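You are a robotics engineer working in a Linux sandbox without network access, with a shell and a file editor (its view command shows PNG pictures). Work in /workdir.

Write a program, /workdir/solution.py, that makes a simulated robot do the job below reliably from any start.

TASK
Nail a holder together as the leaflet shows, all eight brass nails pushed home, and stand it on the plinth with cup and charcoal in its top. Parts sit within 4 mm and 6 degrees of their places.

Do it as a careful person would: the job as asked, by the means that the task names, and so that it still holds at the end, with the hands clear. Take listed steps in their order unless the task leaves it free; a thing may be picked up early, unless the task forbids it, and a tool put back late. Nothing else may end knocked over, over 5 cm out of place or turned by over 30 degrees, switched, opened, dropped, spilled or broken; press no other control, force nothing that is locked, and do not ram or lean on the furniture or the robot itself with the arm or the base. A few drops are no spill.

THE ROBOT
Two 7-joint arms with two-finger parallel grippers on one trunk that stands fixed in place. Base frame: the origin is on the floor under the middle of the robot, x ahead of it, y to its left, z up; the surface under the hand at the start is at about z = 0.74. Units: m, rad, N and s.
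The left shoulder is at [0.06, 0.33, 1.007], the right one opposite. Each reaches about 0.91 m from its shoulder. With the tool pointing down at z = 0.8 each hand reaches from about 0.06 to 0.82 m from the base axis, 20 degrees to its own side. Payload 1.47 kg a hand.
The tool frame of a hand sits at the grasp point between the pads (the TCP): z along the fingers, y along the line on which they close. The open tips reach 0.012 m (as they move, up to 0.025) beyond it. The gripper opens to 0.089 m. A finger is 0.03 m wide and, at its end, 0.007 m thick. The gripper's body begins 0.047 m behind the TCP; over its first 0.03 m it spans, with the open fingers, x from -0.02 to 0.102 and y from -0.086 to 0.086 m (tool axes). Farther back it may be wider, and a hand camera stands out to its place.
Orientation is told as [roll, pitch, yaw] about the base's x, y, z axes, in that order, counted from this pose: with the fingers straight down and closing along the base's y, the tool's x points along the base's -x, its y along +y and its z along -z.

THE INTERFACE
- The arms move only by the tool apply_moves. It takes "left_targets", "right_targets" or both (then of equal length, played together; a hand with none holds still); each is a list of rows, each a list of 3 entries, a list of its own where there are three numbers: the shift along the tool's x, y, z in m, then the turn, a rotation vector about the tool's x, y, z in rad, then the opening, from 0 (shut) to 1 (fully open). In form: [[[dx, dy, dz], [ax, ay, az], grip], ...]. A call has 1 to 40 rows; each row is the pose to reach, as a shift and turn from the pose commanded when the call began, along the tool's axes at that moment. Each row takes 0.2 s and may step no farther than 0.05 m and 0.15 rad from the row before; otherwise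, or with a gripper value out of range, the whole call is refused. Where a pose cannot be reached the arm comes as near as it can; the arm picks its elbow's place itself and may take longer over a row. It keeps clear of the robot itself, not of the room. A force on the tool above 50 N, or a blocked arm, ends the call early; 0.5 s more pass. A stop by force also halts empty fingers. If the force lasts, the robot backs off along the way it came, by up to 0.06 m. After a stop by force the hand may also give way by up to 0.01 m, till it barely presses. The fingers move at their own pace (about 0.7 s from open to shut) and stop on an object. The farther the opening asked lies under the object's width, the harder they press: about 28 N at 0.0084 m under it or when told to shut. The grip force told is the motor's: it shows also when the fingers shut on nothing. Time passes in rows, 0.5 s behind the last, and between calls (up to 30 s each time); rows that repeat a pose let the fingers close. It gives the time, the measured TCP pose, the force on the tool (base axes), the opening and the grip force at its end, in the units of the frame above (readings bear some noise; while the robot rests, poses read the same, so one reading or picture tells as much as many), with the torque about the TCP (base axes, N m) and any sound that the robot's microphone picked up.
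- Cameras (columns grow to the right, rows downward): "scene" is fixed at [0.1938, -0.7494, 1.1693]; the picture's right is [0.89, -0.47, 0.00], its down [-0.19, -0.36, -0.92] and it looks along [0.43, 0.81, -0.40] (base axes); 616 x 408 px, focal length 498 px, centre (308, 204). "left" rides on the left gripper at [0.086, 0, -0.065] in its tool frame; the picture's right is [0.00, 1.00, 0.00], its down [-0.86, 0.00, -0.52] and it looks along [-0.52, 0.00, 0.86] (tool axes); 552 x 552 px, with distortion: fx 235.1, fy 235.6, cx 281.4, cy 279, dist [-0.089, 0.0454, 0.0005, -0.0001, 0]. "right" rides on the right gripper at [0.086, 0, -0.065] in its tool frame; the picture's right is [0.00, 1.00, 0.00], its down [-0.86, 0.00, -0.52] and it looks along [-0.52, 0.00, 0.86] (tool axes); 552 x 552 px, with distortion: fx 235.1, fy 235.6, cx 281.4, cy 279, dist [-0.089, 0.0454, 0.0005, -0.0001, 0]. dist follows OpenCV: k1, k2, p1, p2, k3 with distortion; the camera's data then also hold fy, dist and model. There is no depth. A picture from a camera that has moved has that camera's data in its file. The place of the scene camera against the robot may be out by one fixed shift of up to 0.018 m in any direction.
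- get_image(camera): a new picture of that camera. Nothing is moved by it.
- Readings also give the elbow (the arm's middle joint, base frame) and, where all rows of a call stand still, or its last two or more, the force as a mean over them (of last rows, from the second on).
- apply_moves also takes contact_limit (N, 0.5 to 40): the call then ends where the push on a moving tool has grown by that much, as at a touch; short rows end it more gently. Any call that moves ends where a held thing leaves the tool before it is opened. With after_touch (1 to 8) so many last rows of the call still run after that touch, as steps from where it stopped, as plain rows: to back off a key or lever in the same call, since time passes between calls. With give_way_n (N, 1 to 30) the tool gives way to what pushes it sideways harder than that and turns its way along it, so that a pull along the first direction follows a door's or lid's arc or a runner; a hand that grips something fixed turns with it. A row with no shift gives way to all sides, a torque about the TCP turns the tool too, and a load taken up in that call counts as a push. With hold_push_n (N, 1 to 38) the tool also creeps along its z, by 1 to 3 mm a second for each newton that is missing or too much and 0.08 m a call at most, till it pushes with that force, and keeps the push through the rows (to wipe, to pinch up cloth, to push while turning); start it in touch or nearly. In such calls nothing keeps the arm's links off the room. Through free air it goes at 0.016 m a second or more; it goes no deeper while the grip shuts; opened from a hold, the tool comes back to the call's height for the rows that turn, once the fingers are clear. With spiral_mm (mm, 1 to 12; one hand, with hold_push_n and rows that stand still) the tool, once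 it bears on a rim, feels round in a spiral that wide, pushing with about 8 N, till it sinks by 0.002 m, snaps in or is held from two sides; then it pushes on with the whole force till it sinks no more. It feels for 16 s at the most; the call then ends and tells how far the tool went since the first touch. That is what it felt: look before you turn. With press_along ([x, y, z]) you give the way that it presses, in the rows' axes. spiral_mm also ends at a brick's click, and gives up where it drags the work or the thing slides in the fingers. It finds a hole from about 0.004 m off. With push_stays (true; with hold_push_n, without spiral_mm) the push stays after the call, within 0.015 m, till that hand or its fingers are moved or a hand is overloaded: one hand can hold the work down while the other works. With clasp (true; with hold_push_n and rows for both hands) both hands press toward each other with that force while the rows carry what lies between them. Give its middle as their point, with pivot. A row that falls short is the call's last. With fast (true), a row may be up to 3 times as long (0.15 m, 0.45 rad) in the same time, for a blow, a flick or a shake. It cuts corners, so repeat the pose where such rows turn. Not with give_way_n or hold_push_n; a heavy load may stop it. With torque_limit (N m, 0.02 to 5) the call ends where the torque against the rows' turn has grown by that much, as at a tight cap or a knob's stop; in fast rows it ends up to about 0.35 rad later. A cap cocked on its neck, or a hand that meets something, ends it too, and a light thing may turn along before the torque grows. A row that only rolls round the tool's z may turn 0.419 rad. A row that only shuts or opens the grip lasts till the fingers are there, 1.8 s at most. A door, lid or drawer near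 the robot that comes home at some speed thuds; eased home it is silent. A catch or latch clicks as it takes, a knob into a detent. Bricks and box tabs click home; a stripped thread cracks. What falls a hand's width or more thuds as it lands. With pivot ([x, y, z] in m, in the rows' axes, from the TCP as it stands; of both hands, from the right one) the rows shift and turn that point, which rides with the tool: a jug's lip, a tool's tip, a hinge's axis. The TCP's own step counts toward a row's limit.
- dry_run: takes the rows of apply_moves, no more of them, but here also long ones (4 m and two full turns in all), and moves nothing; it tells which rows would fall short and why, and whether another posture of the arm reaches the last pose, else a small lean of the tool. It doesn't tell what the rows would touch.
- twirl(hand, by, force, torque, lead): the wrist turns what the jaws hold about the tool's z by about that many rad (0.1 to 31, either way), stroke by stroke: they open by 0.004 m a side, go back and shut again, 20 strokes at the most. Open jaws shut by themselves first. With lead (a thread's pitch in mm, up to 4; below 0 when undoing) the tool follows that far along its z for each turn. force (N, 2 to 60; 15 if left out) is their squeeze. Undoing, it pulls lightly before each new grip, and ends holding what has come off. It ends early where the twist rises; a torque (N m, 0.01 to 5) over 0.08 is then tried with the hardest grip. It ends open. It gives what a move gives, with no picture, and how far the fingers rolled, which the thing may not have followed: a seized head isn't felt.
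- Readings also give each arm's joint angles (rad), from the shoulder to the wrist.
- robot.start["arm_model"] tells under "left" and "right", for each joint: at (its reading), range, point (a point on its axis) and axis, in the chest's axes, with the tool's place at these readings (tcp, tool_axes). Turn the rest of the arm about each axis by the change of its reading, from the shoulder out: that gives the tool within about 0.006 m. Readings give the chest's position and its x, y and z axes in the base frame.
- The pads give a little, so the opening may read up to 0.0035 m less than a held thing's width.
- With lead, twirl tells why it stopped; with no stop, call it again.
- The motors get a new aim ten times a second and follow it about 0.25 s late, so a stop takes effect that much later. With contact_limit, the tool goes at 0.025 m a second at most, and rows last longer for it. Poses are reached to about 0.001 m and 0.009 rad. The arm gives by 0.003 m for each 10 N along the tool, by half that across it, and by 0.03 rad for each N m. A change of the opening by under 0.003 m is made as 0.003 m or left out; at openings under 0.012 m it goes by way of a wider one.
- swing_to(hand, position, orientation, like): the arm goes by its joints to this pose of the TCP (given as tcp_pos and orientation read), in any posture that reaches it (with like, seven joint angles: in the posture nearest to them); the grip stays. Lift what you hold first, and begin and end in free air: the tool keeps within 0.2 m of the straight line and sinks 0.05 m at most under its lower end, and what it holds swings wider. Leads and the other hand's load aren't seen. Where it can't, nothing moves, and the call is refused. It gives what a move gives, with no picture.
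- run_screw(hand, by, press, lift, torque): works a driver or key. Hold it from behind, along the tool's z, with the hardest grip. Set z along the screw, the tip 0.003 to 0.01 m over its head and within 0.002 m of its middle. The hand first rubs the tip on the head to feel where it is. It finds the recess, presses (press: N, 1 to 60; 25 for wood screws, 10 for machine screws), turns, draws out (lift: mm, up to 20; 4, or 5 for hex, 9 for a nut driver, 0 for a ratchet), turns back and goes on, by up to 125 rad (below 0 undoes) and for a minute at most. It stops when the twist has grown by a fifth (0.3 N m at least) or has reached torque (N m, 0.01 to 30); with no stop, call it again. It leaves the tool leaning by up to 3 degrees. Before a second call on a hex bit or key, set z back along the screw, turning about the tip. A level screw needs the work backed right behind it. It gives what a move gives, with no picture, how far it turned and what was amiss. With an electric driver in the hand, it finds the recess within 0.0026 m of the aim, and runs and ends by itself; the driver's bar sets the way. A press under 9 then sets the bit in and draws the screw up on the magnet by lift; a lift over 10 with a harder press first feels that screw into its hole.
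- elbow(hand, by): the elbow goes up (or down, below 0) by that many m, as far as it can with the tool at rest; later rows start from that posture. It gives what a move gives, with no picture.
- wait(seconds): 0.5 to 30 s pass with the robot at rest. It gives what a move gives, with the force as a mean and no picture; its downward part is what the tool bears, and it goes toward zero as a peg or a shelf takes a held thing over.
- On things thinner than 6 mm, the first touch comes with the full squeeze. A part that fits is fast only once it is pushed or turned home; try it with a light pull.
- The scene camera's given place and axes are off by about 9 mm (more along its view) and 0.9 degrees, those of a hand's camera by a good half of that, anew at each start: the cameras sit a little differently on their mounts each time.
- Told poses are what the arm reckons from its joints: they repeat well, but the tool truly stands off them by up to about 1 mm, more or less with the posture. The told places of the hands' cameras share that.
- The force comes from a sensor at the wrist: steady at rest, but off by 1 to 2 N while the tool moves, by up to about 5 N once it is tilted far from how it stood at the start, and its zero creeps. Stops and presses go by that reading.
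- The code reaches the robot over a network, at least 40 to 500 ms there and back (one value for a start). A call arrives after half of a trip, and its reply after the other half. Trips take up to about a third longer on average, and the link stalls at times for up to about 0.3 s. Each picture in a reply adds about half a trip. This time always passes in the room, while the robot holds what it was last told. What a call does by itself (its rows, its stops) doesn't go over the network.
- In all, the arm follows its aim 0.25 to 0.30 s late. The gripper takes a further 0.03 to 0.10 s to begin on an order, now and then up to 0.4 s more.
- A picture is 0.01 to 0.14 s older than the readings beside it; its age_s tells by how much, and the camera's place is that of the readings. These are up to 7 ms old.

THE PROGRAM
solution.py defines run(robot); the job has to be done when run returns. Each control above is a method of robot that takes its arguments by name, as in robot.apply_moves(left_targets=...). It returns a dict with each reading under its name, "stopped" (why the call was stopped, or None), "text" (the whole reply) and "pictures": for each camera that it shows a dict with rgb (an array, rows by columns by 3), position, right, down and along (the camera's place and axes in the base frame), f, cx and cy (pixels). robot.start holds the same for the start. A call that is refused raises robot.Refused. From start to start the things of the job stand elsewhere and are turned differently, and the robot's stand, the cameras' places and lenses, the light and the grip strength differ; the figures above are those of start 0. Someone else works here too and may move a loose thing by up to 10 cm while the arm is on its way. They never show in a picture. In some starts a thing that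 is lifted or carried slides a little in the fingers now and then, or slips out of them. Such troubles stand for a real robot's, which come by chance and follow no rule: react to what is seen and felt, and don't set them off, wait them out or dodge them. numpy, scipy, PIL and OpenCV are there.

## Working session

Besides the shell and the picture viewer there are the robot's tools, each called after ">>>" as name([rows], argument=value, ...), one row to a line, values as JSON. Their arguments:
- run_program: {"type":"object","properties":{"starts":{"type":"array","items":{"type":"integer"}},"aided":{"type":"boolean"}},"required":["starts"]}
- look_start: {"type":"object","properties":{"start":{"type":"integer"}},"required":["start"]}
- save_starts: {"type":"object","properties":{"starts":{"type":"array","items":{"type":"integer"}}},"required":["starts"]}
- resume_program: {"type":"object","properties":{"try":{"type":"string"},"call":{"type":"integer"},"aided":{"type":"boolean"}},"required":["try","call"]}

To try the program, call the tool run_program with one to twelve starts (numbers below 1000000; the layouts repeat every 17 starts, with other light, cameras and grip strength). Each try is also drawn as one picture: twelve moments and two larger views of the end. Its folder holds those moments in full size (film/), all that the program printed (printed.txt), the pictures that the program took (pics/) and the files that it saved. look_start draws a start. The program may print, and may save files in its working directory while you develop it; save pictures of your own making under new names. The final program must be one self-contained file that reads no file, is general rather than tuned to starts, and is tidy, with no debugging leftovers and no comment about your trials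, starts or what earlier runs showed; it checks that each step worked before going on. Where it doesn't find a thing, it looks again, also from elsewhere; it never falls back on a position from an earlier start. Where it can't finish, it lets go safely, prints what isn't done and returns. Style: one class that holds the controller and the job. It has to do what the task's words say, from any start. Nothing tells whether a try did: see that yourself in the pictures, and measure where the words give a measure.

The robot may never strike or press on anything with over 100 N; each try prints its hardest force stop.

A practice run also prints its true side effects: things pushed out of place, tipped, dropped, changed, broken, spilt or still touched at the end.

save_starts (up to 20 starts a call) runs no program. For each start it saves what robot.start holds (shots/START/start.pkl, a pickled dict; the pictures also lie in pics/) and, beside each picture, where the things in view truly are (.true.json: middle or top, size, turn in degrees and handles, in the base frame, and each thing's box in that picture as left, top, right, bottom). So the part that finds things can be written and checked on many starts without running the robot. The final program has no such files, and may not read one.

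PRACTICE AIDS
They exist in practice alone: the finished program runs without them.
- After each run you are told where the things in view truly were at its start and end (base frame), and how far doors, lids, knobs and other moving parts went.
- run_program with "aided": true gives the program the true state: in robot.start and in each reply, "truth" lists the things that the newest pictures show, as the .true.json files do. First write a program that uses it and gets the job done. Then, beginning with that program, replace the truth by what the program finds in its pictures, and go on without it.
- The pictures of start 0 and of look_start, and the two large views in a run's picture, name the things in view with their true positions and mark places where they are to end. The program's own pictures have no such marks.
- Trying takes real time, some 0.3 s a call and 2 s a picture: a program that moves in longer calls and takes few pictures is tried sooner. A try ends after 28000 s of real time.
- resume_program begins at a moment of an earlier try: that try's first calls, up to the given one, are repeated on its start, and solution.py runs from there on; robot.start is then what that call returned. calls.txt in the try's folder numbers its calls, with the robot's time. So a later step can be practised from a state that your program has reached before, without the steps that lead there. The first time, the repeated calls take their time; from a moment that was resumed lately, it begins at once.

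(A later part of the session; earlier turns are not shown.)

```bash
cd /workdir && cat src/d_view.py src/e_fallen.py src/e_nail.py
```

```text
# Pictures. A view holds a picture, its lens, the poses of tool and camera, and the solids of the other hand.

def project(view, points, camera=None):
    camera = view.camera if camera is None else camera
    local = (points - camera[:3, 3]) @ camera[:3, :3]
    depth = np.maximum(local[..., 2], 1e-4)
    x, y = np.clip(local[..., 0] / depth, -3, 3), np.clip(local[..., 1] / depth, -3, 3)
    k1, k2, p1, p2, k3 = view.dist
    r = np.minimum(x * x + y * y, view.widest)
    gain = 1 + r * (k1 + r * (k2 + r * k3))
    bent = np.stack([x * gain + 2 * p1 * x * y + p2 * (r + 2 * x * x), y * gain + p1 * (r + 2 * y * y) + 2 * p2 * x * y], -1)
    return bent * view.focal + view.centre


def sample(image, pixels):
    flat = pixels.reshape(len(pixels), -1, 2).astype(np.float32)
    return cv2.remap(image, flat, None, cv2.INTER_LINEAR).reshape(pixels.shape[:-1] + image.shape[2:])


def free_of_hand(view, margin):
    """The pixels that the hand itself doesn't cover."""
    free = np.zeros(view.rgb.shape[:2], np.float32)
    free[4:-4, 4:-4] = 1
    grid = np.stack(np.meshgrid(np.arange(0, free.shape[1], 4), np.arange(0, free.shape[0], 4)), -1) + 1.5
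    eye = view.camera[:3, 3]
    covered = hidden(eye, eye + 0.3 * rays_of(view, grid), solids_at(hand_shape(view.width, margin), view.tool))
    covered = cv2.resize(covered.reshape(grid.shape[:2]).astype(np.float32), free.shape[::-1])
    return free * (covered < 0.3)


def rays_of(view, pixels):
    lens = np.array([[view.focal[0], 0, view.centre[0]], [0, view.focal[1], view.centre[1]], [0, 0, 1]])
    flat = cv2.undistortPointsIter(np.reshape(pixels, (-1, 1, 2)).astype(float), lens, view.dist, None, None, (3, 20, 1e-4))
    return unit(np.c_[flat[:, 0], np.ones(len(flat))] @ view.camera[:3, :3].T)


def in_sight(view, points, solids=()):
    if not len(points):
        return np.zeros(0, bool)
    seen = sample(view.free, project(view, points)) > 0.99
    seen[seen] = ~hidden(view.camera[:3, 3], points[seen], list(solids) + view.partner)
    return seen


def visible_edges(view, samples, pose, solids):
    points = carry(pose, samples.points)
    facing = dot(samples.faces @ pose[:3, :3].T, unit(view.camera[:3, 3] - points)[:, None])
    index = np.flatnonzero(facing.max(1) > 0.12)
    return index[in_sight(view, points[index], solids)]


def find_edges(view, points, along, reach):
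    """For points on model edges: the nearby picture edge, the measure across it, and its strength from 0 to 1.

    The unit of length is a pixel or, close by, 0.6 mm.
    """
    pixels = project(view, points)
    scale = np.maximum(0.6 * MM * view.focal[0] / norm(points - view.camera[:3, 3]), 1)[:, None]
    tangent = unit(project(view, points + along * MM) - pixels) * scale
    across = tangent[:, ::-1] * [1, -1]
    steps = np.arange(-reach - 1, reach + 1.1, 0.5)
    line = pixels[:, None] + steps[:, None] * across[:, None]
    profile = sum(sample(view.tone, line + k * tangent[:, None]) for k in (-1.5, -0.5, 0.5, 1.5)) / 4
    slope = norm(profile[:, 2:] - profile[:, :-2])
    before, here, after, steps = slope[:, :-2], slope[:, 1:-1], slope[:, 2:], steps[2:-2]
    merit = np.sqrt(here) * (here >= before) * (here > after) * np.exp(-(steps / reach) ** 2)
    rows, best = np.arange(len(pixels)), merit.argmax(1)
    before, here, after = before[rows, best], here[rows, best], after[rows, best]
    offset = steps[best] + np.clip(0.25 * (after - before) / np.maximum(2 * here - before - after, 1e-6), -0.25, 0.25)
    strength = np.clip((here - 0.015) / 0.06, 0, 1) * (merit[rows, best] > 0)
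    return pixels + offset[:, None] * across, across / scale ** 2, strength


def solve(misfit, weights, spread, tolerance, start):
    """Robust least squares for small changes that are expected within their spread."""
    change = start.copy()
    base = misfit(change)
    slopes = np.stack([(misfit(change + step) - base) / 1e-5 for step in 1e-5 * np.eye(len(change))], 1)
    prior = np.diag(1 / np.square(spread))
    for _ in range(6):
        trust = weights / (1 + ((base + slopes @ (change - start)) / tolerance) ** 2) ** 2
        change = start - np.linalg.solve(slopes.T @ (slopes * trust[:, None]) + prior, slopes.T @ (base * trust) + prior @ start)
    return change


def nudge(change):
    return shift(*change[:3]) @ turn(*change[3:6])


def nudged(pose, change, frame=None):
    """A pose shifted along a frame's axes and turned about them; without one, the base axes at the pose's own origin."""
    frame = shift(*pose[:3, 3]) if frame is None else frame
    return frame @ nudge(change) @ inverse(frame) @ pose


def told_camera(picture):
    told = np.eye(4)
    told[:3, :3] = Rotation.from_matrix(np.transpose([picture["right"], picture["down"], picture["along"]])).as_matrix()
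    return placed(told, picture["position"])


def make_view(picture, mount, correction, width, margin):
    rgb = np.asarray(picture["rgb"], np.float32)
    told = told_camera(picture)
    view = SimpleNamespace(rgb=rgb, tone=cv2.GaussianBlur(np.sqrt(rgb + 8) / 5, (0, 0), 0.6), width=width, partner=[],
                           told=told, camera=told @ correction, tool=told @ inverse(mount),
                           dist=np.array(picture.get("dist", np.zeros(5)), float),
                           focal=np.array([picture["f"], picture.get("fy", picture["f"])]),
                           centre=np.array([picture["cx"], picture["cy"]]) - 0.5)
    view.widest = 1.3 * np.sum((view.centre / view.focal) ** 2)
    view.free = free_of_hand(view, margin)
    return view


def fit_pose(views, shape, pose, spread, around=(), reaches=(5, 3, 2, 1.5), frame=None, calibrate=False):
    """Lays a shape's edges on those in the views.

    The spread says how far the pose may move and turn in the frame. Gives the pose, the share
    of the edges that agree, and (when calibrating) what is to be added to the cameras' poses.
    """
    samples = edge_samples(shape, 2 * MM)
    spread = np.maximum(np.r_[spread, [5 * MM] * 3 + [0.01] * 3] if calibrate else spread, 1e-7) * 0.3
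    change, agreement = np.zeros(len(spread)), 0.0

    def camera(view, c):
        return view.camera @ nudge(c[6:]) if calibrate else view.camera

    def misfit(c):
        points = carry(nudged(pose, c, frame), samples.points)
        return np.concatenate([dot(project(v, points[i], camera(v, c)) - at, across) for v, i, at, across, _ in found])

    for reach in reaches:
        now, found = nudged(pose, change, frame), []
        for view in views:
            trial = SimpleNamespace(**{**vars(view), "camera": camera(view, change)})
            index = visible_edges(trial, samples, now, solids_at(shape, now) + list(around))
            if len(index):
                found.append((view, index) + find_edges(trial, carry(now, samples.points[index]),
                                                        samples.along[index] @ now[:3, :3].T, reach))
        if sum(len(f[1]) for f in found) < 20:
            return pose, 0.0, np.eye(4)
        strength = np.concatenate([f[4] for f in found])
        change = solve(misfit, strength, spread, 0.6 * reach, change)
        agreement = np.mean(strength * np.exp(-misfit(change) ** 2))
    return nudged(pose, change, frame), agreement, nudge(change[6:]) if calibrate else np.eye(4)


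def ground_grid(low, high, cell):
    return np.stack(np.meshgrid(np.arange(low[0], high[0], cell), np.arange(low[1], high[1], cell)), -1)


def at_height(grid, z):
    return np.concatenate([grid, np.full(grid.shape[:-1] + (1,), z)], -1)


def grain_at(views, grid, z):
    """How the pictures' edges run on a level plane: doubled directions, at most 1 long."""
    total, count = np.zeros(grid.shape, np.float32), np.zeros(grid.shape[:2], np.float32)
    for view in views:
        pixels = project(view, at_height(grid, z))
        plan = cv2.GaussianBlur(sample(view.tone, pixels), (0, 0), 0.7)
        gx, gy = cv2.Sobel(plan, -1, 1, 0) / 8, cv2.Sobel(plan, -1, 0, 1) / 8
        xx, yy, xy = dot(gx, gx), dot(gy, gy), dot(gx, gy)
        weight = cv2.erode(sample(view.free, pixels), np.ones((5, 5))) / (1 + (norm(at_height(grid, z) - view.camera[:3, 3]) / 0.4) ** 4)
        total += np.dstack([xx - yy, 2 * xy]) * (weight / (xx + yy + 0.002))[..., None]
        count += weight
    return total / (count[..., None] + 0.05)


def search(views, shape, rest, low, high, yaws, count, cell=2.5 * MM):
    """The likeliest poses of a shape that lies as in rest, anywhere between two corners and at any of the yaws."""
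    lying = moved(shape, rest)
    samples = edge_samples(lying, 2 * cell)
    upper = (samples.faces[:, :, 2].max(1) > 0.45) & ~hidden(np.array([0, 0, 50.0]), samples.points, lying.solids)
    points, along = samples.points[upper], samples.along[upper]
    size = int(norm(points[:, :2]).max() / cell) + 2
    grid = ground_grid(np.asarray(low[:2]) - size * cell, np.asarray(high[:2]) + size * cell, cell)
    levels = np.round(points[:, 2] / (1.6 * cell))
    grain = {level: grain_at(views, grid, points[levels == level, 2].mean()).transpose(2, 0, 1).copy() for level in set(levels)}
    rows, columns = grid.shape[0] - 2 * size, grid.shape[1] - 2 * size
    scores = np.zeros((len(yaws), rows, columns), np.float32)
    for score, yaw in zip(scores, yaws):
        cells = np.round(carry(turn(z=yaw), points)[:, :2] / cell).astype(int) + size
        for (i, j), level, angle in zip(cells, levels, 2 * (np.arctan2(along[:, 1], along[:, 0]) + yaw)):
            window = grain[level][:, j:j + rows, i:i + columns]
            score -= cv2.addWeighted(window[0], np.cos(angle), window[1], np.sin(angle), 0)
    poses = []
    for _ in range(count):
        k, j, i = np.unravel_index(scores.argmax(), scores.shape)
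        poses.append((scores[k, j, i] / len(points), shift(*grid[j + size, i + size]) @ turn(z=yaws[k]) @ rest))
        scores[abs(wrap(yaws - yaws[k])) < 0.5, max(j - 6, 0):j + 7, max(i - 6, 0):i + 7] = -np.inf
    return poses


def jig_in(view, guess, far, yaws):
    """The jig's pose as one view shows it, and how well it agrees."""
    found = [hit for up in np.arange(-18, 19, 6) * MM
             for hit in search([view], JIG, shift(z=guess[2, 3] + up), guess[:3, 3] - far, guess[:3, 3] + far,
                               heading(guess) + yaws, 1, 3 * MM)]
    fits = [fit_pose([view], JIG, pose, [0.02] * 3 + [0.03] * 3, reaches=(7, 5, 4, 3, 2, 1.5))[:2]
            for _, pose in sorted(found, key=lambda hit: -hit[0])[:3]]
    return max(fits, key=lambda fit: fit[1])


def calibrated(views, jig):
    """From one hand's views at several yaws: the jig's pose, their agreement, and how the camera sits off its told pose."""
    fits = [(view,) + jig_in(view, jig, 0.036, np.arange(-2, 3) * DEG) for view in views]
    fits = [(view.told, inverse(view.camera) @ pose) for view, pose, agreement in fits if agreement > 0.8 * max(f[2] for f in fits)]
    corners = JIG.corners[::8]

    def misfit(c):
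        return np.ravel([carry(told @ nudge(c[6:]) @ seen, corners) - carry(nudged(jig, c), corners) for told, seen in fits]) / MM

    change = np.zeros(12)
    for tolerance in (20, 2):
        change = solve(misfit, 0.1, np.r_[0.02, 0.02, 1e-6, 1e-6, 1e-6, 0.03, [8 * MM] * 3, [0.01] * 3], tolerance, change)
    for view in views:
        view.camera = view.told @ nudge(change[6:])
    jig, agreement, more = fit_pose(views, JIG, nudged(jig, change), [0.01, 0.01, 0, 0, 0, 0.02], calibrate=True)
    return jig, agreement, nudge(change[6:]) @ more


# Fallen things in pictures. They may lie in any way, so their edges are first found in space.

def edge_planes(view, items):
    """For each pixel, the normal of the plane through the eye and the edge there, at most 1 long. Known edges are left out."""
    gx, gy = cv2.Sobel(view.tone, -1, 1, 0) / 8, cv2.Sobel(view.tone, -1, 0, 1) / 8
    xx, yy, xy = (cv2.GaussianBlur(dot(a, b), (0, 0), 0.8) for a, b in ((gx, gx), (gy, gy), (gx, gy)))
    angle = np.arctan2(2 * xy, xx - yy) / 2
    strength = view.free * np.hypot(xx - yy, 2 * xy) / (cv2.dilate(xx + yy, np.ones((5, 5))) + 0.001)
    for item in items:
        samples = edge_samples(item.shape, max(item.size / 300, MM))
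        for pixel in project(view, carry(item.pose, samples.points[visible_edges(view, samples, item.pose, solids_of(items))])):
            cv2.circle(strength, pixel.round().astype(int).tolist(), 2, 0, -1)
    pixels = ground_grid((0, 0), angle.shape[::-1], 1)
    normals = unit(np.cross(rays_of(view, pixels), rays_of(view, pixels + np.dstack([-np.sin(angle), np.cos(angle)]))))
    return (normals.reshape(angle.shape + (3,)) * np.sqrt(strength)[..., None]).astype(np.float32)


def edge_cloud(views, planes, items, low, high):
    """Points in free air at which the views agree on an edge, and the directions of these edges."""
    cloud = []
    for z in TABLE_TOP + np.arange(4, 190, 3) * MM:
        points = at_height(ground_grid(low, high, 2 * MM), z)
        normals = np.stack([sample(image, project(view, points)) / (1 + (norm(points - view.camera[:3, 3])[..., None] / 0.4) ** 8)
                            for view, image in zip(views, planes)], 2)
        votes = dot(normals, normals).sum(2)
        points, normals, votes = points[votes > 1.5], normals[votes > 1.5], votes[votes > 1.5]
        spread, axes = np.linalg.eigh(normals.transpose(0, 2, 1) @ normals)
        cloud.append(np.c_[points, axes[:, :, 0], votes - 100 * spread[:, 0]][gaps(points, items) > 3 * MM])
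    cloud = np.vstack(cloud)
    cloud = cloud[np.argsort(-cloud[:, 6])[:2000]]
    return cloud[:, :3], cloud[:, 3:6]


def air_at(points, items):
    """How far points are from the things, below 0 inside them. The stands have slots and count as hollow."""
    return np.minimum(gaps(points, [item for item in items if item.name not in STANDS]), gaps(points, items).clip(0))


def poses_from(rotations, positions):
    poses = np.tile(np.eye(4), (len(positions), 1, 1))
    poses[:, :3, :3], poses[:, :3, 3] = rotations, positions
    return poses


def frames_on(points, directions, count, chance):
    """Poses on edges chosen by chance, with x along the edge."""
    pick = chance.integers(len(points), size=count)
    x = directions[pick] * chance.choice((-1, 1), (count, 1))
    y = unit(np.cross(x, chance.normal(size=(count, 3))))
    return poses_from(np.stack([x, y, np.cross(x, y)], 2), points[pick])


def search_fallen(views, shape, items, low, high, chance):
    """The likeliest poses of a shape that lies in any way among the known things, between two corners."""
    planes = [edge_planes(view, items) for view in views]
    maps = [distance_transform_edt(norm(image) < 0.75, return_indices=True) for image in planes]
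    maps = [np.dstack([unit(image)[tuple(index)] * view.free[..., None], distance]).astype(np.float32)
            for view, image, (distance, index) in zip(views, planes, maps)]
    cloud, samples = edge_cloud(views, planes, items, low, high), edge_samples(shape)
    if not len(cloud[0]):
        return []
    few, cell = np.linspace(0, len(samples.points) - 1, 90).astype(int), 5 * MM
    grid = np.array([at_height(ground_grid(low, high, cell), TABLE_TOP + z) for z in np.arange(-0.03, 0.2, cell)])
    air = air_at(grid, items)

    def merits(poses, blur):
        turned, total, weights = poses[:, :3, :3].transpose(0, 2, 1), 0, 0.5
        points, along = samples.points[few] @ turned + poses[:, None, :3, 3], samples.along[few] @ turned
        for view, image in zip(views, maps):
            edge, toward = sample(image, project(view, points)), view.camera[:3, 3] - poses[:, :3, 3]
            facing = (samples.faces[few] @ (turned @ toward[..., None])[..., 0].T).max(1).T > 0
            miss = (edge[..., 3] / blur) ** 2 + (dot(edge[..., :3], along) / (0.1 + 0.02 * blur)) ** 2
            weight = norm(edge[..., :3]) / (1 + (norm(toward)[:, None] / 0.35) ** 8)
            total, weights = total + (weight * facing * np.exp(-miss)).mean(1), weights + weight.mean(1)
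        lowest = map_coordinates(air, (points - grid[0, 0, 0]).T[::-1] / cell, order=1, mode="nearest").min(0)
        return total / weights / (1 + (lowest / MM / (blur + 3)) ** 4)

    def best_of(poses, merit, count):
        rivals = ((cdist(poses[:, :3, 3], poses[:, :3, 3]) < 15 * MM) & (merit > merit[:, None])).sum(1)
        return poses[np.argsort(-merit * 0.95 ** rivals)[:count]]

    batches = (frames_on(*cloud, 4000, chance) @ np.linalg.inv(frames_on(samples.points, samples.along, 4000, chance)) for _ in range(20))
    kept = np.vstack([poses[np.argsort(-merits(poses, 7))[:60]] for poses in batches])
    kept = best_of(kept, merits(kept, 7), 360)
    for blur in (7, 6, 5, 5, 4, 4, 3, 3, 2.5, 2.5, 2, 2):
        steps = (chance.normal(0, blur * MM / 2, (len(kept), 30, 6)) * np.linspace(0, 1.4, 30)[:, None]).reshape(-1, 6)
        turns = Rotation.from_rotvec(1.5 * steps[:, 3:] / norm(shape.corners).mean()).as_matrix()
        poses = np.repeat(kept, 30, 0) @ poses_from(turns, steps[:, :3])
        merit = merits(poses, blur).reshape(-1, 30)
        kept = best_of(poses[30 * np.arange(len(kept)) + merit.argmax(1)], merit.max(1), int(0.8 * len(kept)))
    return list(kept)


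def weighed_fit(views, shape, pose, spread, items, trust):
    """A fitted pose and its merit, which is low if the shape is mostly hidden, floats or sticks in something."""
    around, samples = solids_of(items), edge_samples(shape, 5 * MM)
    pose, agreement, _ = fit_pose(views, shape, pose, spread, around, (4, 3, 2, 1.5))
    seen, unscreened = (sum(len(visible_edges(view, samples, pose, solids_at(shape, pose) + screens)) for view in views)
                        for screens in (around, []))
    lowest = air_at(carry(pose, np.vstack([shape.corners, samples.points, 0.7 * shape.corners + 0.3 * shape.corners.mean(0)])), items).min()
    twin = any(item.shape is shape and norm(item.pose[:3, 3] - pose[:3, 3]) < 5 * MM for item in items)
    return pose, 0 if twin else trust * agreement * (seen / (unscreened + 1)) ** 0.3 / (1 + (lowest / (6 * MM)) ** 4)


# Nails in pictures.

def yellowness(tone):
    return (tone[..., 1] - tone[..., 2]) / (tone[..., 1] + 0.3)


def surface(grid, solids):
    """The points of a grid, let down onto the table or onto the solids."""
    points = at_height(grid, TABLE_TOP)
    for planes in solids:
        roofs = planes[planes[:, 2] > 0.01]
        tops = np.dstack([grid, ((-grid @ roofs[:, :2].T - roofs[:, 3]) / roofs[:, 2]).min(-1)])
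        higher = (gap_to(tops, [planes]) < 0.1 * MM) & (tops[..., 2] > points[..., 2])
        points[higher] = tops[higher]
    return points


def brass_spots(views, solids, low, high):
    """Places where the pictures agree on something small and yellow, the plainest first."""
    points = surface(ground_grid(low, high, 1.5 * MM), [planes for planes in solids if planes[:, 2].max() > 0.99]) + (0, 0, HEAD_RADIUS)
    maps, spots = [], []
    for view in views:
        yellow = cv2.morphologyEx(cv2.GaussianBlur(yellowness(view.tone), (0, 0), 0.8), cv2.MORPH_TOPHAT, np.ones((17, 17)))
        maps.append(cv2.dilate(yellow, np.ones((3, 3))))
        plan = cv2.GaussianBlur(sample(yellow * view.free, project(view, points)), (0, 0), 1.5)
        peaks = points[(plan > 0.05) & (plan == cv2.dilate(plan, np.ones((13, 13)))) & (norm(points - view.camera[:3, 3]) < 0.45)]
        spots.append(peaks[in_sight(view, peaks, solids)])
    spots = np.vstack(spots)
    if not len(spots):
        return []
    weights = np.array([in_sight(view, spots, solids) / (1 + (norm(spots - view.camera[:3, 3]) / 0.35) ** 6) for view in views])
    values = np.array([sample(yellow, project(view, spots)) for view, yellow in zip(views, maps)])
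    plain = ((weights * np.sqrt(values)).sum(0) / (weights.sum(0) + 0.1)) ** 2
    found = []
    for i in np.argsort(-plain):
        if plain[i] > 0.03 and all(norm(spots[i] - spot) > 12 * MM for _, spot in found):
            found.append((plain[i], spots[i]))
    return found


def brass_at(view, point):
    """Whether a view is much yellower at a point than round it."""
    yellow = yellowness(view.tone)
    return np.median(sample(yellow, project(view, point + AROUND / 8))) > np.median(sample(yellow, project(view, point + AROUND))) + 0.05


def patch_of(view, points, radius, solids=()):
    """The rays and colours of the pixels that look at the space round some points, past the hands and clear of the solids."""
    eye, centre = view.camera[:3, 3], points.mean(0)
    distance = norm(centre - eye)
    if unit(centre - eye) @ view.camera[:3, 2] < 0.55:
        return None
    half = int(2 * (radius + norm(points - centre).max()) / distance * view.focal[0]) + 2
    pixels = (ground_grid((-half, -half), (half, half), 1) + project(view, centre).round()).reshape(-1, 2).astype(int)
    pixels = pixels[((pixels >= 0) & (pixels < view.free.shape[::-1])).all(1)]
    if len(pixels) < 100:
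        return None
    rays = rays_of(view, pixels)
    depths = rays @ (points - eye).T
    misses = dot(points - eye, points - eye) - depths ** 2
    ends = eye + rays * np.take_along_axis(depths, misses.argmin(1)[:, None], 1)
    keep = misses.min(1) < radius ** 2
    keep[keep] = ~(hidden(eye, ends[keep], view.partner + solids_at(hand_shape(view.width), view.tool))
                   | hidden(eye, (ends + radius * rays)[keep], solids))
    if keep.sum() < 100:
        return None
    colours = view.tone[pixels[keep, 1], pixels[keep, 0]]
    return SimpleNamespace(eye=eye, rays=rays[keep], blur=0.4 * distance / view.focal[0], yellow=yellowness(colours),
                           colours=np.linalg.qr(colours - colours.mean(0))[0])


def nail_cover(patch, pose, blur):
    """How much of each pixel a nail covers, scaled to mean 0 and length 1."""
    balls = carry(pose, NAIL_BALLS[:, :3]) - patch.eye
    outside = (np.sqrt(np.maximum(dot(balls, balls) - (patch.rays @ balls.T) ** 2, 0)) - NAIL_BALLS[:, 3]).min(1)
    cover = -np.tanh(outside / (2 * np.hypot(patch.blur, blur)))
    return unit(cover - cover.mean())


def likeness(patches, pose, blur=0.0):
    """How well yellow pixels and a nail at the pose go together, up to 1."""
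    return np.average([nail_cover(p, pose, blur) @ unit(p.yellow - p.yellow.mean()) for p in patches],
                      weights=[len(p.rays) for p in patches])


def fit_nail(patches, guesses, spread, frame=None):
    """Lays a nail on the patches, from the best of the guesses. Gives its pose and its likeness."""
    patches = [patch for patch in patches if patch]
    if not patches:
        return guesses[0], 0.0
    pose, change = max(guesses, key=lambda guess: likeness(patches, guess, 0.6 * MM)), np.zeros(6)

    def misfit(c):
        covers = [nail_cover(p, nudged(pose, c, frame), blur) for p in patches]
        return np.concatenate([(cover - p.colours @ (cover @ p.colours)) * len(cover) ** 0.5 for p, cover in zip(patches, covers)])

    for blur in np.array([1, 1, 0.6, 0.6, 0.3, 0.3, 0, 0, 0, 0]) * MM:
        change = solve(misfit, 0.1, np.maximum(spread, 1e-7), 10, change)
    pose = nudged(pose, change, frame)
    return pose, likeness(patches, pose)


def resting_nail(views, spot, solids, rests):
    """The pose and the likeness of a nail that rests at a spot in about one of the given ways."""
    ground = (0, 0, -1, spot[2] - HEAD_RADIUS + 3 * MM)
    screens = [np.vstack([planes, ground]) for planes in grown(solids, 2 * MM) if gap_to(spot[None] - (0, 0, 6 * MM), [planes])[0] > 0]
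    patches = [patch_of(view, spot[None], 26 * MM, screens) for view in views if in_sight(view, spot[None], solids)[0]]
    return fit_nail(sorted(filter(None, patches), key=lambda patch: patch.blur)[:3], [shift(*spot) @ rest for rest in rests], [0.01, 0.01, 0, 0, 0, 0.5])


def hole_in(view, mouth):
    """Where a view shows a hole on the surface of a mouth's pose, and how dark it is."""
    grid = at_height(ground_grid((-8 * MM, -8 * MM), (8 * MM, 8 * MM), 0.1 * MM), 0)
    light = sample(view.tone, project(view, carry(mouth, grid)))[..., :2].mean(-1)
    dark = cv2.morphologyEx(light, cv2.MORPH_BLACKHAT, cv2.getStructuringElement(cv2.MORPH_ELLIPSE, (47, 47)))
    dark = np.where(norm(grid) < 4 * MM, cv2.GaussianBlur(dark, (0, 0), 7), 0)
    return carry(mouth, grid.reshape(-1, 3)[dark.argmax()]), dark.max() / light.max()
```

```bash
cd /workdir && cat src/e_ways.py src/f_job.py
```

```text
# Ways to hold the things. A grip has the tool's pose in the thing's frame, the width held with its play,
# the openings to come and to leave with, and how far above its place the fingers keep the thing.

def grips_at(frame, width, opening, leans=(0,), cost=0.0, strain=3.0, release=None, rise=0):
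    """Grips whose finger tips go as deep as a frame's origin, along its z, and close along its y."""
    grips = []
    for lean, half_turn in itertools.product(np.array(leans) * DEG, (0, np.pi)):
        back = (11 * abs(np.sin(lean)) - 4 * (1 - np.cos(lean))) * MM
        tool = frame @ shift(z=-back) @ turn(y=lean) @ turn(z=half_turn) @ shift(z=-tip_reach(width * MM))
        grips.append(SimpleNamespace(tool=tool, width=width * MM, play=(0.6 + width / 16) * MM, rise=at_mm(z=rise),
                                     opening=min(opening * MM, WIDE_OPEN), release=min((release or opening) * MM, WIDE_OPEN),
                                     cost=cost + strain * abs(lean)))
    return grips


def both_ways(*angles):
    return [0] + [side * angle for angle in angles for side in (-1, 1)]


def edge_grips(place, depth):
    """On the faces of a side panel, over its upper edge."""
    return [grip for x in (0, -20, -35) for grip in
            grips_at(place @ at_mm(x, 0, half_depth(x) - depth) @ DOWN, THICK, 24, both_ways(10, 20, 30), -x / 25)]


def face_panel_grips():
    return grips_at(at_mm(-24, 0, 1.2 - THICK / 2) @ DOWN, 2 * half_width(-9), 89, both_ways(5, 10), strain=12)


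def body_grips(place):
    """Across the holder, from over a keyhole panel."""
    return grips_at(place @ at_mm(-26, 0, half_depth(-26) + THICK - 26) @ DOWN, 2 * half_width(-11), 89, both_ways(10, 20, 30))


def wall_grips():
    """On a wall of the holder, from its wide end."""
    walls = SIDE_PLACES + [side @ FACE_PLACE @ ON_EDGE for side in (np.eye(4), OVER)]
    return [grip for wall in walls for grip in grips_at(wall @ at_mm(40) @ turn(y=-90 * DEG), THICK, 22, both_ways(10, 20, 30))]


def cup_grips():
    return (grips_at(at_mm(z=33) @ DOWN, 71, 86, both_ways(8, 14, 20), 4, release=77, rise=9) +
            grips_at(at_mm(z=32) @ turn(z=90 * DEG) @ DOWN, 84, 89, both_ways(8, 16)))


def grips_round(spans, beyond):
    """From all sides on each (frame, width), closing along the frame's y, with the tips so many mm beyond its origin."""
    return [grip for (frame, width), angle in itertools.product(spans, np.arange(16) * np.pi / 8)
            for grip in grips_at(frame @ turn(y=angle) @ at_mm(z=beyond), width, width + 13, cost=3 + 30 * abs(frame[0, 3]))]


def panel_grips(half, xs, place=np.eye(4)):
    """All round a panel that lies in the x-z plane of its place: on its faces, and across it at each x."""
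    faces = [at_mm(x, 0, side * (half(x) - 10)) for x in (-50, -15, 15, 50) for side in (-1, 1)] + [at_mm(-55), at_mm(55)]
    return (grips_round([(place @ frame, THICK) for frame in faces], 8) +
            grips_round([(place @ at_mm(x) @ ON_EDGE, 2 * half(x + 12)) for x in xs], 2.6))


def tube_grips(depth):
    """All round the trough or the holder: across its width, and across its depth, which is so much more than a side panel's."""
    return grips_round([(at_mm(-26, 0, z), 2 * half_width(-13)) for z in (-18, 18)] +
                       [(at_mm(x, y, THICK - depth / 2) @ ON_EDGE, 2 * half_depth(x + 13) + depth) for x in (-25, 10) for y in (-32, 32)], 10)


def shank_grips():
    """On the shank of a nail that lies level, with the head standing out."""
    return [grip for roll in np.array(both_ways(5)) * DEG for grip in
            grips_at(turn(z=roll) @ at_mm(3.7 - 11 * abs(roll), 0, 22.5) @ turn(y=90 * DEG), 2, 8, cost=8 * abs(roll))]


def head_grips():
    """On a nail's head from behind."""
    return [grip for lean in both_ways(8, 16, 24) for grip in
            grips_at(turn(z=90 * DEG) @ at_mm(z=4.5 + 11 * abs(np.sin(lean * DEG))), 9, 16, [lean], strain=6)]


def point_grips():
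    """On a nail's shank from its point, with the leading corner of the fingers."""
    return [grip for lean in np.array(both_ways(20, 40)) * DEG for grip in
            grips_at(at_mm(z=12) @ DOWN @ turn(y=lean) @ at_mm(9 * np.sign(lean), 0, 3 - 2 * abs(lean)), 2, 14, cost=1)]


def rim_grips():
    """From above on the head of a lying nail, best with the leading corner of the fingers, which may close in any direction."""
    spots = [(lean, 11.5, lean / 20) for lean in (0, 6, 12, 20, 30)] + [(0, 13.5, 2), (-2.5, 13, 3), (-4, 8, 4), (0, 6, 1), (-5, 0, 3), (5, 0, 3)]
    grips = []
    for skew, (lean, aside, cost) in itertools.product(np.arange(-180, 180, 10) * DEG, spots):
        point = np.sin(skew) * min(20, (17.5 - aside) / max(np.cos(skew), 0.1))
        low, high = min(point, -4.7), max(point, 4.7)
        frame = turn(z=-90 * DEG) @ turn(x=skew) @ turn(y=(90 + lean) * DEG) @ at_mm(aside, (low + high) / 2, 3.2)
        for grip in grips_at(frame, 9, high - low + 6, cost=2 + cost + 2 * abs(np.sin(skew)) + 6 * np.sin(skew) ** 6):
            grip.width, grip.play = 13 * MM, 10 * MM
            grips.append(grip)
    return grips


def kind_of(shape, rest=np.eye(4), period=360, flips=False, grips=(), more=(), first=(), between=()):
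    """A kind of thing: how it rests, after how many degrees it looks the same, and whether it does so when turned over.

    It has its usual grips and more for when these won't do. Others only serve to pick it up or to pass it on.
    """
    twins = [turn(z=yaw * DEG) @ side for yaw in range(0, 180, period) for side in (np.eye(4), OVER)[:1 + flips]]
    return SimpleNamespace(shape=shape, rest=rest, yaws=np.arange(0, period, 4) * DEG, twins=twins, grips=grips,
                           last=[*grips, *more], between=between, all_grips=[*grips, *more, *between, *first])


KINDS = {
    "leaflet": kind_of(LEAFLET),
    "nail block": kind_of(NAIL_BLOCK, period=180),
    "plinth": kind_of(PLINTH, period=180),
    "cup": kind_of(CUP, period=180, grips=cup_grips(), more=grips_round([(at_mm(z=26), 70), (at_mm(z=14) @ turn(z=90 * DEG), 53)], 7)),
    "charcoal": kind_of(CHARCOAL, CHARCOAL_REST, 20, True, grips_at(at_mm(z=1) @ DOWN, 33, 44, both_ways(8, 14, 19), release=36),
                        grips_round([(np.eye(4), 33), (at_mm(10) @ ON_EDGE, 16)], 3)),
    "side panel": kind_of(SIDE_PANEL, SIDE_REST, 360, True, edge_grips(np.eye(4), 19), panel_grips(half_depth, (-45, 0, 45))),
    "keyhole panel": kind_of(FACE_PANEL, FACE_REST, 360, True, face_panel_grips(), panel_grips(half_width, (-55, -18), ON_EDGE)),
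    "nail": kind_of(NAIL, period=90, grips=head_grips() + shank_grips(), first=rim_grips(), between=point_grips()),
    "fallen nail": kind_of(NAIL, period=15, grips=head_grips(), first=rim_grips(), between=point_grips()),
    "trough": kind_of(TROUGH, grips=body_grips(np.eye(4)) + [g for place in SIDE_PLACES for g in edge_grips(place @ OVER, 25)],
                      more=tube_grips(THICK)),
    "holder": kind_of(HOLDER, grips=body_grips(np.eye(4)) + body_grips(OVER) + wall_grips(), more=tube_grips(2 * THICK)),
}

# How far a fit may move a pose along and about the base axes, or for a held thing the tool's axes.
LYING = [0.01, 0.01, 0.001, 0.002, 0.002, 0.1]
LOOSE = [0.01, 0.01, 0.01, 0.1, 0.1, 0.1]
PINCHED = [0.01, 0.001, 0.01, 0.005, 0.15, 0.02]
SPANNED = [0.01, 0.002, 0.01, 0.005, 0.15, 0.1]
TURNED = [0.01, 0.003, 0.01, 0.02, 0.8, 0.05]
SLIGHT = [0.003, 0.003, 0.003, 0.003, 0.003, 0.006]
SEATED = [0.002, 0.002, 0.002, 0.02, 0.02, 0.02]

# The first looks over the table: hand, place from the jig's middle, distance and yaw.
SURVEY = [(RIGHT, -0.1, -0.33, 0.25, 0), (RIGHT, 0.11, -0.36, 0.25, 180), (RIGHT, 0, -0.3, 0.25, 90),
          (LEFT, -0.1, 0.02, 0.26, 0), (LEFT, 0, 0, 0.25, 90), (LEFT, -0.04, 0.04, 0.25, 180), (LEFT, 0, 0.05, 0.25, 270),
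          (LEFT, -0.04, 0.3, 0.27, 270), (LEFT, -0.04, 0.33, 0.29, 180),
          (RIGHT, -0.04, -0.15, 0.25, 90), (RIGHT, -0.11, -0.08, 0.25, 180), (RIGHT, -0.11, -0.12, 0.25, 290)]


TRIES = 8
AIR = 25 * MM


class Trouble(Exception):
    """A step didn't work."""


class NoWay(Trouble):
    """A move wasn't begun, as no way was found for it."""


def thing(name, shape, pose):
    return SimpleNamespace(name=name, shape=shape, pose=pose, size=norm(shape.corners).max(), lost=False, grip=None,
                           kind=KINDS.get(name.rstrip(" 0123456789")))


def hand_at(pose, width):
    return thing("hand", whole_hand(int(round(width / MM))), pose)


def solids_of(items):
    return [planes for item in items for planes in solids_at(item.shape, item.pose)]


def gaps(points, items):
    """How far points are from the things, up to 0.15 m."""
    out = np.full(points.shape[:-1], 0.15)
    for item in items:
        near = norm(points - item.pose[:3, 3]) < item.size + 0.15
        if near.any():
            out[near] = np.minimum(out[near], gap_to(carry(inverse(item.pose), points[near]), item.shape.solids))
    return out


def clearance(poses, width, items, load=None):
    """The room to spare between the things and a hand with its load, at each of the poses."""
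    points, room = hand_probes(int(round(width / MM)))
    if load:
        outline = np.vstack([load.shape.corners, edge_samples(load.shape, 15 * MM).points])
        points, room = np.vstack([points, carry(load.pose, outline)]), np.r_[room, np.zeros(len(outline))]
    return (gaps(np.array([carry(pose, points) for pose in poses]), items) - room).min(1)


def can_pass(first, second):
    """Whether two hands can have these grips on a thing at the same time."""
    return clearance([second.tool], second.opening, [hand_at(first.tool, first.opening)])[0] > MM


def squeeze(room):
    """The cost of having little room."""
    return np.interp(room / MM, (-100, 0, 1.5, 5), (200, 7, 2, 0))


def apart(a, b):
    """The distance and the angle between two poses."""
    return norm(a[:3, 3] - b[:3, 3]), norm(rotvec(inverse(a) @ b))


def close(a, b, distance, angle):
    return np.less(apart(a, b), (distance, angle)).all()


class Job:
    """The controller of the two arms, and the job that they do."""

    def __init__(self, robot):
        self.robot = robot
        self.readings = dict(robot.start)
        chest = shift(*self.readings["chest position"])
        chest[:3, :3] = Rotation.from_matrix(np.transpose(self.readings["chest axes"])).as_matrix()
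        self.arm = {hand: arm_from(self.readings["arm_model"][hand], chest) for hand in OTHER}
        self.aim = {hand: self.measured(hand) for hand in OTHER}
        self.opening = {hand: WIDE_OPEN for hand in OTHER}
        self.mounts = {hand: [] for hand in OTHER}
        self.correction = {hand: None for hand in OTHER}
        self.load = {hand: None for hand in OTHER}
        self.things = {}
        self.nails_seen, self.nails_left = 0, 2 * len(HOLES)
        self.standing, self.snapped = None, False
        self.chance, self.variety = np.random.default_rng(0), 0
        self.note("table", box((-2000, 2000), (-2000, 2000), (-500, 0)), shift(z=TABLE_TOP))

    # Readings

    def measured(self, hand):
        pose = np.eye(4)
        pose[:3, :3] = Rotation.from_euler("xyz", self.readings[hand + "_orientation"]).as_matrix()
        return placed(pose @ DOWN, self.readings[hand + "_tcp_pos"])

    def joints(self, hand):
        return np.array(self.readings[hand + "_joint angles"])

    def width(self, hand):
        return self.readings[hand + "_width"]

    def force(self, hand):
        return np.array(self.readings[hand + "_force"])

    # What is where

    def note(self, name, shape, pose):
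        self.things[name] = thing(name, shape, pose)
        return self.things[name]

    def others(self, *names):
        return [item for name, item in self.things.items() if name not in names and not item.lost]

    def loose_nails(self):
        return [item for item in self.others() if item.shape is NAIL]

    def bulk(self, hand, pose=None):
        """A hand, its load and its arm as things, where they are or at another pose."""
        posture = self.joints(hand) if pose is None else self.plan(hand, [pose])[1]
        pose, load = self.aim[hand] if pose is None else pose, self.load[hand]
        items = [hand_at(pose, self.width(hand))] + ([thing(load.name, load.shape, pose @ load.pose)] if load else [])
        if posture is not None:
            _, (elbow,), (wrist,) = forward(self.arm[hand], posture)
            items += [thing("arm", LIMB, placed(turn_between([0, 0, 1], unit(elbow - end)), end)) for end in (wrist, self.arm[hand].point[0])]
        return items

    def room(self, hand, poses, width=None):
        """The room round a hand and its load at each pose. The other arm counts as thicker than it is."""
        width, load = width or self.width(hand), self.load[hand]
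        return np.minimum(clearance(poses, width, self.others(), load), clearance(poses, width, self.bulk(OTHER[hand]), load) - 15 * MM)

    # Planning

    def cheapest(self, options, judge=lambda option: 0):
        """Of (cost, option) pairs, the best option once the judge's cost is added. After trouble, chance has a say."""
        best, least = None, np.inf
        costs = np.array([cost for cost, _ in options]) + self.chance.uniform(0, self.variety, len(options))
        for i in np.argsort(costs):
            if costs[i] + 0.15 >= least:
                break
            cost = costs[i] + judge(options[i][1])
            if cost < least:
                best, least = options[i][1], cost
        return best

    def awkwardness(self, hand, postures):
        """A cost of postures: near joint limits, stretched, twisted, with a low elbow or with the arm near something."""
        arm = self.arm[hand]
        _, elbow, wrist = forward(arm, postures)
        spare = np.minimum(postures - arm.range[:, 0], arm.range[:, 1] - postures)
        stretch = norm(wrist - arm.point[0])
        room = gaps(np.stack([elbow * part + wrist * (1 - part) for part in (0, 0.4, 1)], 1), self.others()).min(1)
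        cost = (12 * (np.maximum(0.5 - spare, 0) ** 2).sum(1) + 0.3 * postures[:, 2] ** 2 + 0.25 * postures[:, 4] ** 2
                + 40 * np.maximum(stretch - longest(arm) + 0.03, 0) + 60 * np.maximum(0.37 - stretch, 0) ** 2
                + 1.5 * np.maximum(-postures[:, 5], 0) + 10 * np.maximum(arm.point[0, 2] + 0.08 - elbow[:, 2], 0))
        return np.where((spare.min(1) > 0.1) & (stretch < longest(arm) - 4 * MM) & (stretch > 0.19) & (room > 0.065), cost, np.inf)

    def plan(self, hand, poses, near=None, haste=0.03):
        """The cost of going through poses that lie close together, and the posture to begin with."""
        later, later_cost = None, None
        for pose in poses[::-1]:
            postures = postures_for(self.arm[hand], pose, 360)
            cost = self.awkwardness(hand, postures) if len(postures) else np.zeros(0)
            postures, cost = postures[cost < np.inf], cost[cost < np.inf] / len(poses)
            if not len(postures):
                return np.inf, None
            if later is not None:
                jump = cdist(postures, later, "sqeuclidean")
                cost = cost + np.where(jump < 2.5, 0.5 * jump + later_cost, np.inf).min(1)
            later, later_cost = postures, cost
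        later_cost = later_cost + haste * ((later - (self.joints(hand) if near is None else near)) ** 2).sum(1)
        return later_cost.min(), later[later_cost.argmin()]

    def swing_is_clear(self, hand, needed, start, end):
        parts = np.linspace(0, 1, 7 + int(8 * abs(end - start).max()))
        poses, elbows, wrists = forward(self.arm[hand], start + parts[:, None] * (end - start))
        path, forearm = poses[:, :3, 3], np.linspace(wrists, elbows, 4)
        return (cdist(path, np.linspace(path[0], path[-1])).min(1).max() < 0.19 and path[:, 2].min() > path[[0, -1], 2].min() - 0.045
                and gaps(forearm, self.others() + self.bulk(OTHER[hand])).min() > 0.06 and self.room(hand, poses).min() > needed)

    def stop_between(self, hand, start, goal, scatter):
        """A posture, chosen by chance, that has the hand over the straight way from one posture to another."""
        arm, part = self.arm[hand], self.chance.uniform(-0.25, 1.25, 1).clip(0, 1)
        posture = start + part * (goal - start) + self.chance.normal(0, scatter, 7)
        first, last, pose = forward(arm, [start, goal, posture])[0]
        place = (first + part * (last - first))[:3, 3]
        offset = np.r_[unit(arm.point[0, :2] - place[:2]) * self.chance.normal(0.1, 0.2), self.chance.uniform(0, 0.6)] * (0.15 + scatter)
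        found = self.plan(hand, [placed(pose, place + offset)], posture, 2)[1]
        return posture if found is None else found

    def hazard(self, hand, places):
        """What a way through places costs by the metre: with a load, more when it is high or not over the table."""
        beyond = self.things["jig"].pose[0, 3] + TABLE[0, 0] + 0.08 - places[..., 0] if self.load[hand] else 0 * places[..., 0]
        return 1 + 30 * beyond.clip(0) + 8 * bool(self.load[hand]) * (places[..., 2] - TABLE_TOP).clip(0)

    def route(self, hand, goal):
        """The postures by way of which an arm best gets to the goal, clear of everything."""
        arm, stops = self.arm[hand], np.array([self.joints(hand), goal])
        needed = min(AIR, *self.room(hand, forward(arm, stops)[0])) - 6 * MM
        clear = functools.lru_cache(None)(lambda i, j: self.swing_is_clear(hand, needed, stops[i], stops[j]))
        if clear(0, 1) and (not self.load[hand] or norm(stops[1] - stops[0]) < 1.5):
            return []
        for scatter in (0.05, 0.25, 0.35, 0.45):
            more = np.array([self.stop_between(hand, *stops[:2], scatter) for _ in range(50)])
            poses = forward(arm, more)[0]
            stops = np.vstack([stops, more[(self.awkwardness(hand, more) < 12) & (self.room(hand, poses) > AIR) & (poses[:, 0, 3] > 0.25)]])
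            swings = np.linspace(stops[:, None], stops[None], 5)
            places = forward(arm, swings.reshape(-1, 7))[0][:, :3, 3].reshape(swings.shape[:3] + (3,))
            costs = 0.1 + ((norm(np.diff(places, axis=0)) + 0.02 * norm(swings[1] - swings[0])) * self.hazard(hand, (places[1:] + places[:-1]) / 2)).sum(0)
            for _ in range(200):
                path, before = [1], dijkstra(costs, indices=0, return_predecessors=True)[1]
                while path[0]:
                    path.insert(0, before[path[0]])
                blocked = [leg for leg in zip(path, path[1:]) if not clear(*leg)]
                if not blocked:
                    return stops[path[1:-1]]
                costs[tuple(np.transpose(blocked))] += 1000
        raise NoWay(f"the {hand} arm finds no free way")

    def clear_of(self, hand, pose, wanted=AIR, least=0.0, opening=None):
        """The nearest pose with the room wanted that a straight way joins to a pose. The fingers may have another opening on that way."""
        if not least and self.room(hand, [pose])[0] > wanted:
            return pose
        up, back, home = np.array([0, 0, 1]), -pose[:3, 2], unit(self.arm[hand].point[0] - pose[:3, 3])
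        distances, options = np.arange(0, 0.2, 0.005), []
        for direction in (up, back) if least else (up, back, up + back, up + home, back + home, home, up + (0, SIDE[hand], 0)):
            poses = [shift(*unit(direction) * far) @ pose for far in distances]
            room = self.room(hand, poses)
            passage = self.room(hand, poses, opening) if opening else room
            loss = np.maximum.accumulate(np.minimum(np.maximum.accumulate(passage), 10 * MM) - passage).clip(0)
            cost = 20 * distances + (loss + (wanted + 3 * MM - room).clip(0) / 3 + (least - distances).clip(0)) / MM + 0.7 * bool(options)
            options.append((cost.min(), poses[cost.argmin()]))
        return min(options, key=lambda option: option[0] + 9 * (self.plan(hand, [option[1], pose])[0] == np.inf))[1]

    # Moving

    def swing(self, hand, pose, posture, splits=3):
        """Goes to a pose by the joints. A way that the robot refuses is gone in parts, the shortest ones by feel."""
        angles = Rotation.from_matrix((pose @ DOWN)[:3, :3]).as_euler("xyz")
        try:
            self.readings.update(self.robot.swing_to(hand=hand, position=pose[:3, 3].tolist(),
                                                     orientation=angles.tolist(), like=posture.tolist()))
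        except self.robot.Refused:
            self.log("refused", splits, pose @ DOWN, posture)  #dev
            middle = (self.joints(hand) + posture) / 2
            if splits:
                self.swing(hand, forward(self.arm[hand], middle)[0][0], middle, splits - 1)
                self.swing(hand, pose, posture, splits - 1)
            else:
                self.move(hand, pose, contact_limit=8)
        self.aim[hand] = pose
        self.trace("swing", hand)  #dev
        if self.readings["stopped"] or not close(self.measured(hand), pose, 5 * MM, 0.05):
            self.readings.update(self.robot.wait(seconds=1))
            self.aim[hand] = self.measured(hand)
            self.trace("wait", hand)  #dev
            self.check_holds()
            raise Trouble(f"the {hand} arm was stopped on its way")
        self.check_holds()

    def withdraw(self, hand):
        pose = self.clear_of(hand, self.aim[hand])
        if pose is not self.aim[hand]:
            self.move(hand, pose, **{"contact_limit": 15} if self.room(hand, [self.aim[hand]])[0] < 5 * MM else {})

    def travel(self, hand, pose, *onward):
        """Takes a hand through free air to a pose, in a posture that also suits the poses onward."""
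        if close(self.aim[hand], pose, 0.04, 0.5):
            room = self.room(hand, np.linspace(self.aim[hand], pose, 9))
            if room.min() > room[[0, -1]].min() - MM:
                self.move(hand, pose)
                return
        self.withdraw(hand)
        gate = self.clear_of(hand, pose)
        cost, posture = self.plan(hand, [gate, pose, *onward])
        if cost == np.inf:
            raise NoWay(f"a pose is out of the {hand} arm's reach")
        for stop in self.route(hand, posture):
            self.swing(hand, forward(self.arm[hand], stop)[0][0], stop)
        self.swing(hand, gate, posture)
        if gate is not pose:
            self.move(hand, pose)

    def move(self, hand, pose, creep=0.0, step=1.2 * MM, **options):
        """Moves a hand straight to a pose, the last stretch in short steps. Tells whether nothing stopped it."""
        start = self.aim[hand]
        change = inverse(start) @ pose
        way, angle = change[:3, 3], rotvec(change)
        slow = min(1.0, creep / max(norm(way), 1e-6))
        brisk = int(np.ceil((1 - slow) * max(norm(angle) / 0.1, norm(way) / 0.02, 0.5)))
        parts = np.r_[np.linspace(0, 1 - slow, brisk + 1)[1:],
                      np.linspace(1 - slow, 1, min(int(np.ceil(slow * max(norm(way) / step, norm(angle) / 0.03, 0.5))), 40 - brisk) + 1)[1:]]
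        rows = [[(way * part).tolist(), (angle * part).tolist(), self.opening[hand] / WIDE_OPEN] for part in parts]
        self.readings.update(self.robot.apply_moves(**{hand + "_targets": rows}, **options))
        self.aim[hand] = pose
        self.snapped |= "snap" in self.readings["text"]
        self.trace("move", hand)  #dev
        arrived = not self.readings["stopped"] and close(self.measured(hand), pose, 15 * MM, 0.1)
        if not arrived:
            got = np.clip((inverse(start) @ self.measured(hand))[:3, 3] @ way / max(way @ way, 1e-12), 0, 1)
            on_line = start @ nudge(got * np.r_[way, angle])
            self.aim[hand] = on_line if close(on_line, self.measured(hand), 3 * MM, 0.03) else self.measured(hand)
        self.check_holds()
        return arrived

    def set_fingers(self, hand, width):
        width = float(np.clip(width, 0, WIDE_OPEN))
        if width != self.opening[hand]:
            self.opening[hand] = width
            self.move(hand, self.aim[hand])
        return self.width(hand)

    def check_holds(self):
        for hand, load in self.load.items():
            if load and self.width(hand) < self.opening[hand] + MM:
                self.load[hand] = None
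                if not self.load[OTHER[hand]]:
                    self.note(load.name, load.shape, self.aim[hand] @ load.pose).lost = True
                raise Trouble(f"the {load.name} slipped out of the {hand} hand")

    # Seeing

    def picture(self, hand):
        picture = self.robot.get_image(camera=hand)["pictures"][hand]
        self.mounts[hand].append(inverse(self.measured(hand)) @ told_camera(picture))
        mount = np.mean(self.mounts[hand], 0)
        mount[:3, :3] = Rotation.from_matrix(mount[:3, :3]).as_matrix()
        known = self.correction[hand] is not None
        view = make_view(picture, mount, self.correction[hand] if known else np.eye(4), self.width(hand), (2.5 if known else 8) * MM)
        view.partner = solids_of([hand_at(self.measured(OTHER[hand]), self.width(OTHER[hand]))])
        self.keep(hand, picture, view)  #dev
        return view

    def look(self, hand, point, distance, yaw, along=(0, 0, -1)):
        """Takes a picture of a point, looking about along a direction, with the hand turned as near to the yaw as it can be."""
        def fault(pose):
            ray = point - carry(pose, EYE)
            return 15 * abs(norm(ray) - distance) + norm((unit(ray) - along) * (1.4, 1.4, 5)) ** 2 + 12 * (1 - unit(ray) @ pose[:3, :3] @ SIGHT)

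        def judge(pose):
            if self.room(hand, [pose])[0] < 12 * MM:
                return np.inf
            return self.plan(hand, [pose])[0] + 3 * hidden(carry(pose, EYE), point + AROUND, screens).mean()

        screens = [planes for planes in solids_of(self.others() + self.bulk(OTHER[hand])[:1]) if gap_to(point[None], [planes])[0] > 6 * MM]
        (x, y), options = unit(point[:2] - self.arm[hand].point[0, :2]), []
        for angle, lean, farther in itertools.product(np.arange(-180, 180, 30) * DEG, np.arange(0, 61, 12) * DEG, (0, 0.025, 0.05, 0.09, 0.16)):
            pose = turn(y * lean, -x * lean) @ turn(z=yaw + angle) @ DOWN
            pose = placed(pose, point - pose[:3, :3] @ (SIGHT * (distance + farther) + EYE))
            options.append((0.5 * lean + abs(angle) + fault(pose), pose))
        pose = self.cheapest(options, judge)
        if pose is None:
            raise NoWay(f"the {hand} hand can't look there")
        self.travel(hand, pose)
        return self.picture(hand)

    def make_way(self, hand, work):
        """Takes a hand to its own side of where its partner is going to work, unless it is there."""
        def in_the_way(pose, bulk):
            room = min(clearance([pose], self.width(hand), avoid, self.load[hand])[0], clearance(partner_poses, WIDE_OPEN, bulk).min())
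            return room < 0.08 or SIDE[hand] * (pose[1, 3] - work[1, 3]) < 0.05

        def judge(pose):
            free = self.room(hand, [pose])[0] > AIR and not in_the_way(pose, self.bulk(hand, pose))
            return self.plan(hand, [pose], haste=0.2)[0] if free else np.inf

        partner_poses = work, shift(z=0.08) @ work
        avoid = [item for pose in partner_poses for item in self.bulk(OTHER[hand], pose)]
        if in_the_way(self.aim[hand], self.bulk(hand)):
            places = (0.42, 0.17, 0.22), (0.42, 0.3, 0.22), (0.4, 0.45, 0.25), (0.33, 0.58, 0.27), (0.25, 0.72, 0.36)
            pose = self.cheapest([(4 * y, shift(x, SIDE[hand] * y, TABLE_TOP + z) @ turn(z=yaw * DEG) @ DOWN)
                                  for yaw in range(0, 360, 45) for x, y, z in places], judge)
            if pose is not None:
                self.travel(hand, pose)
```

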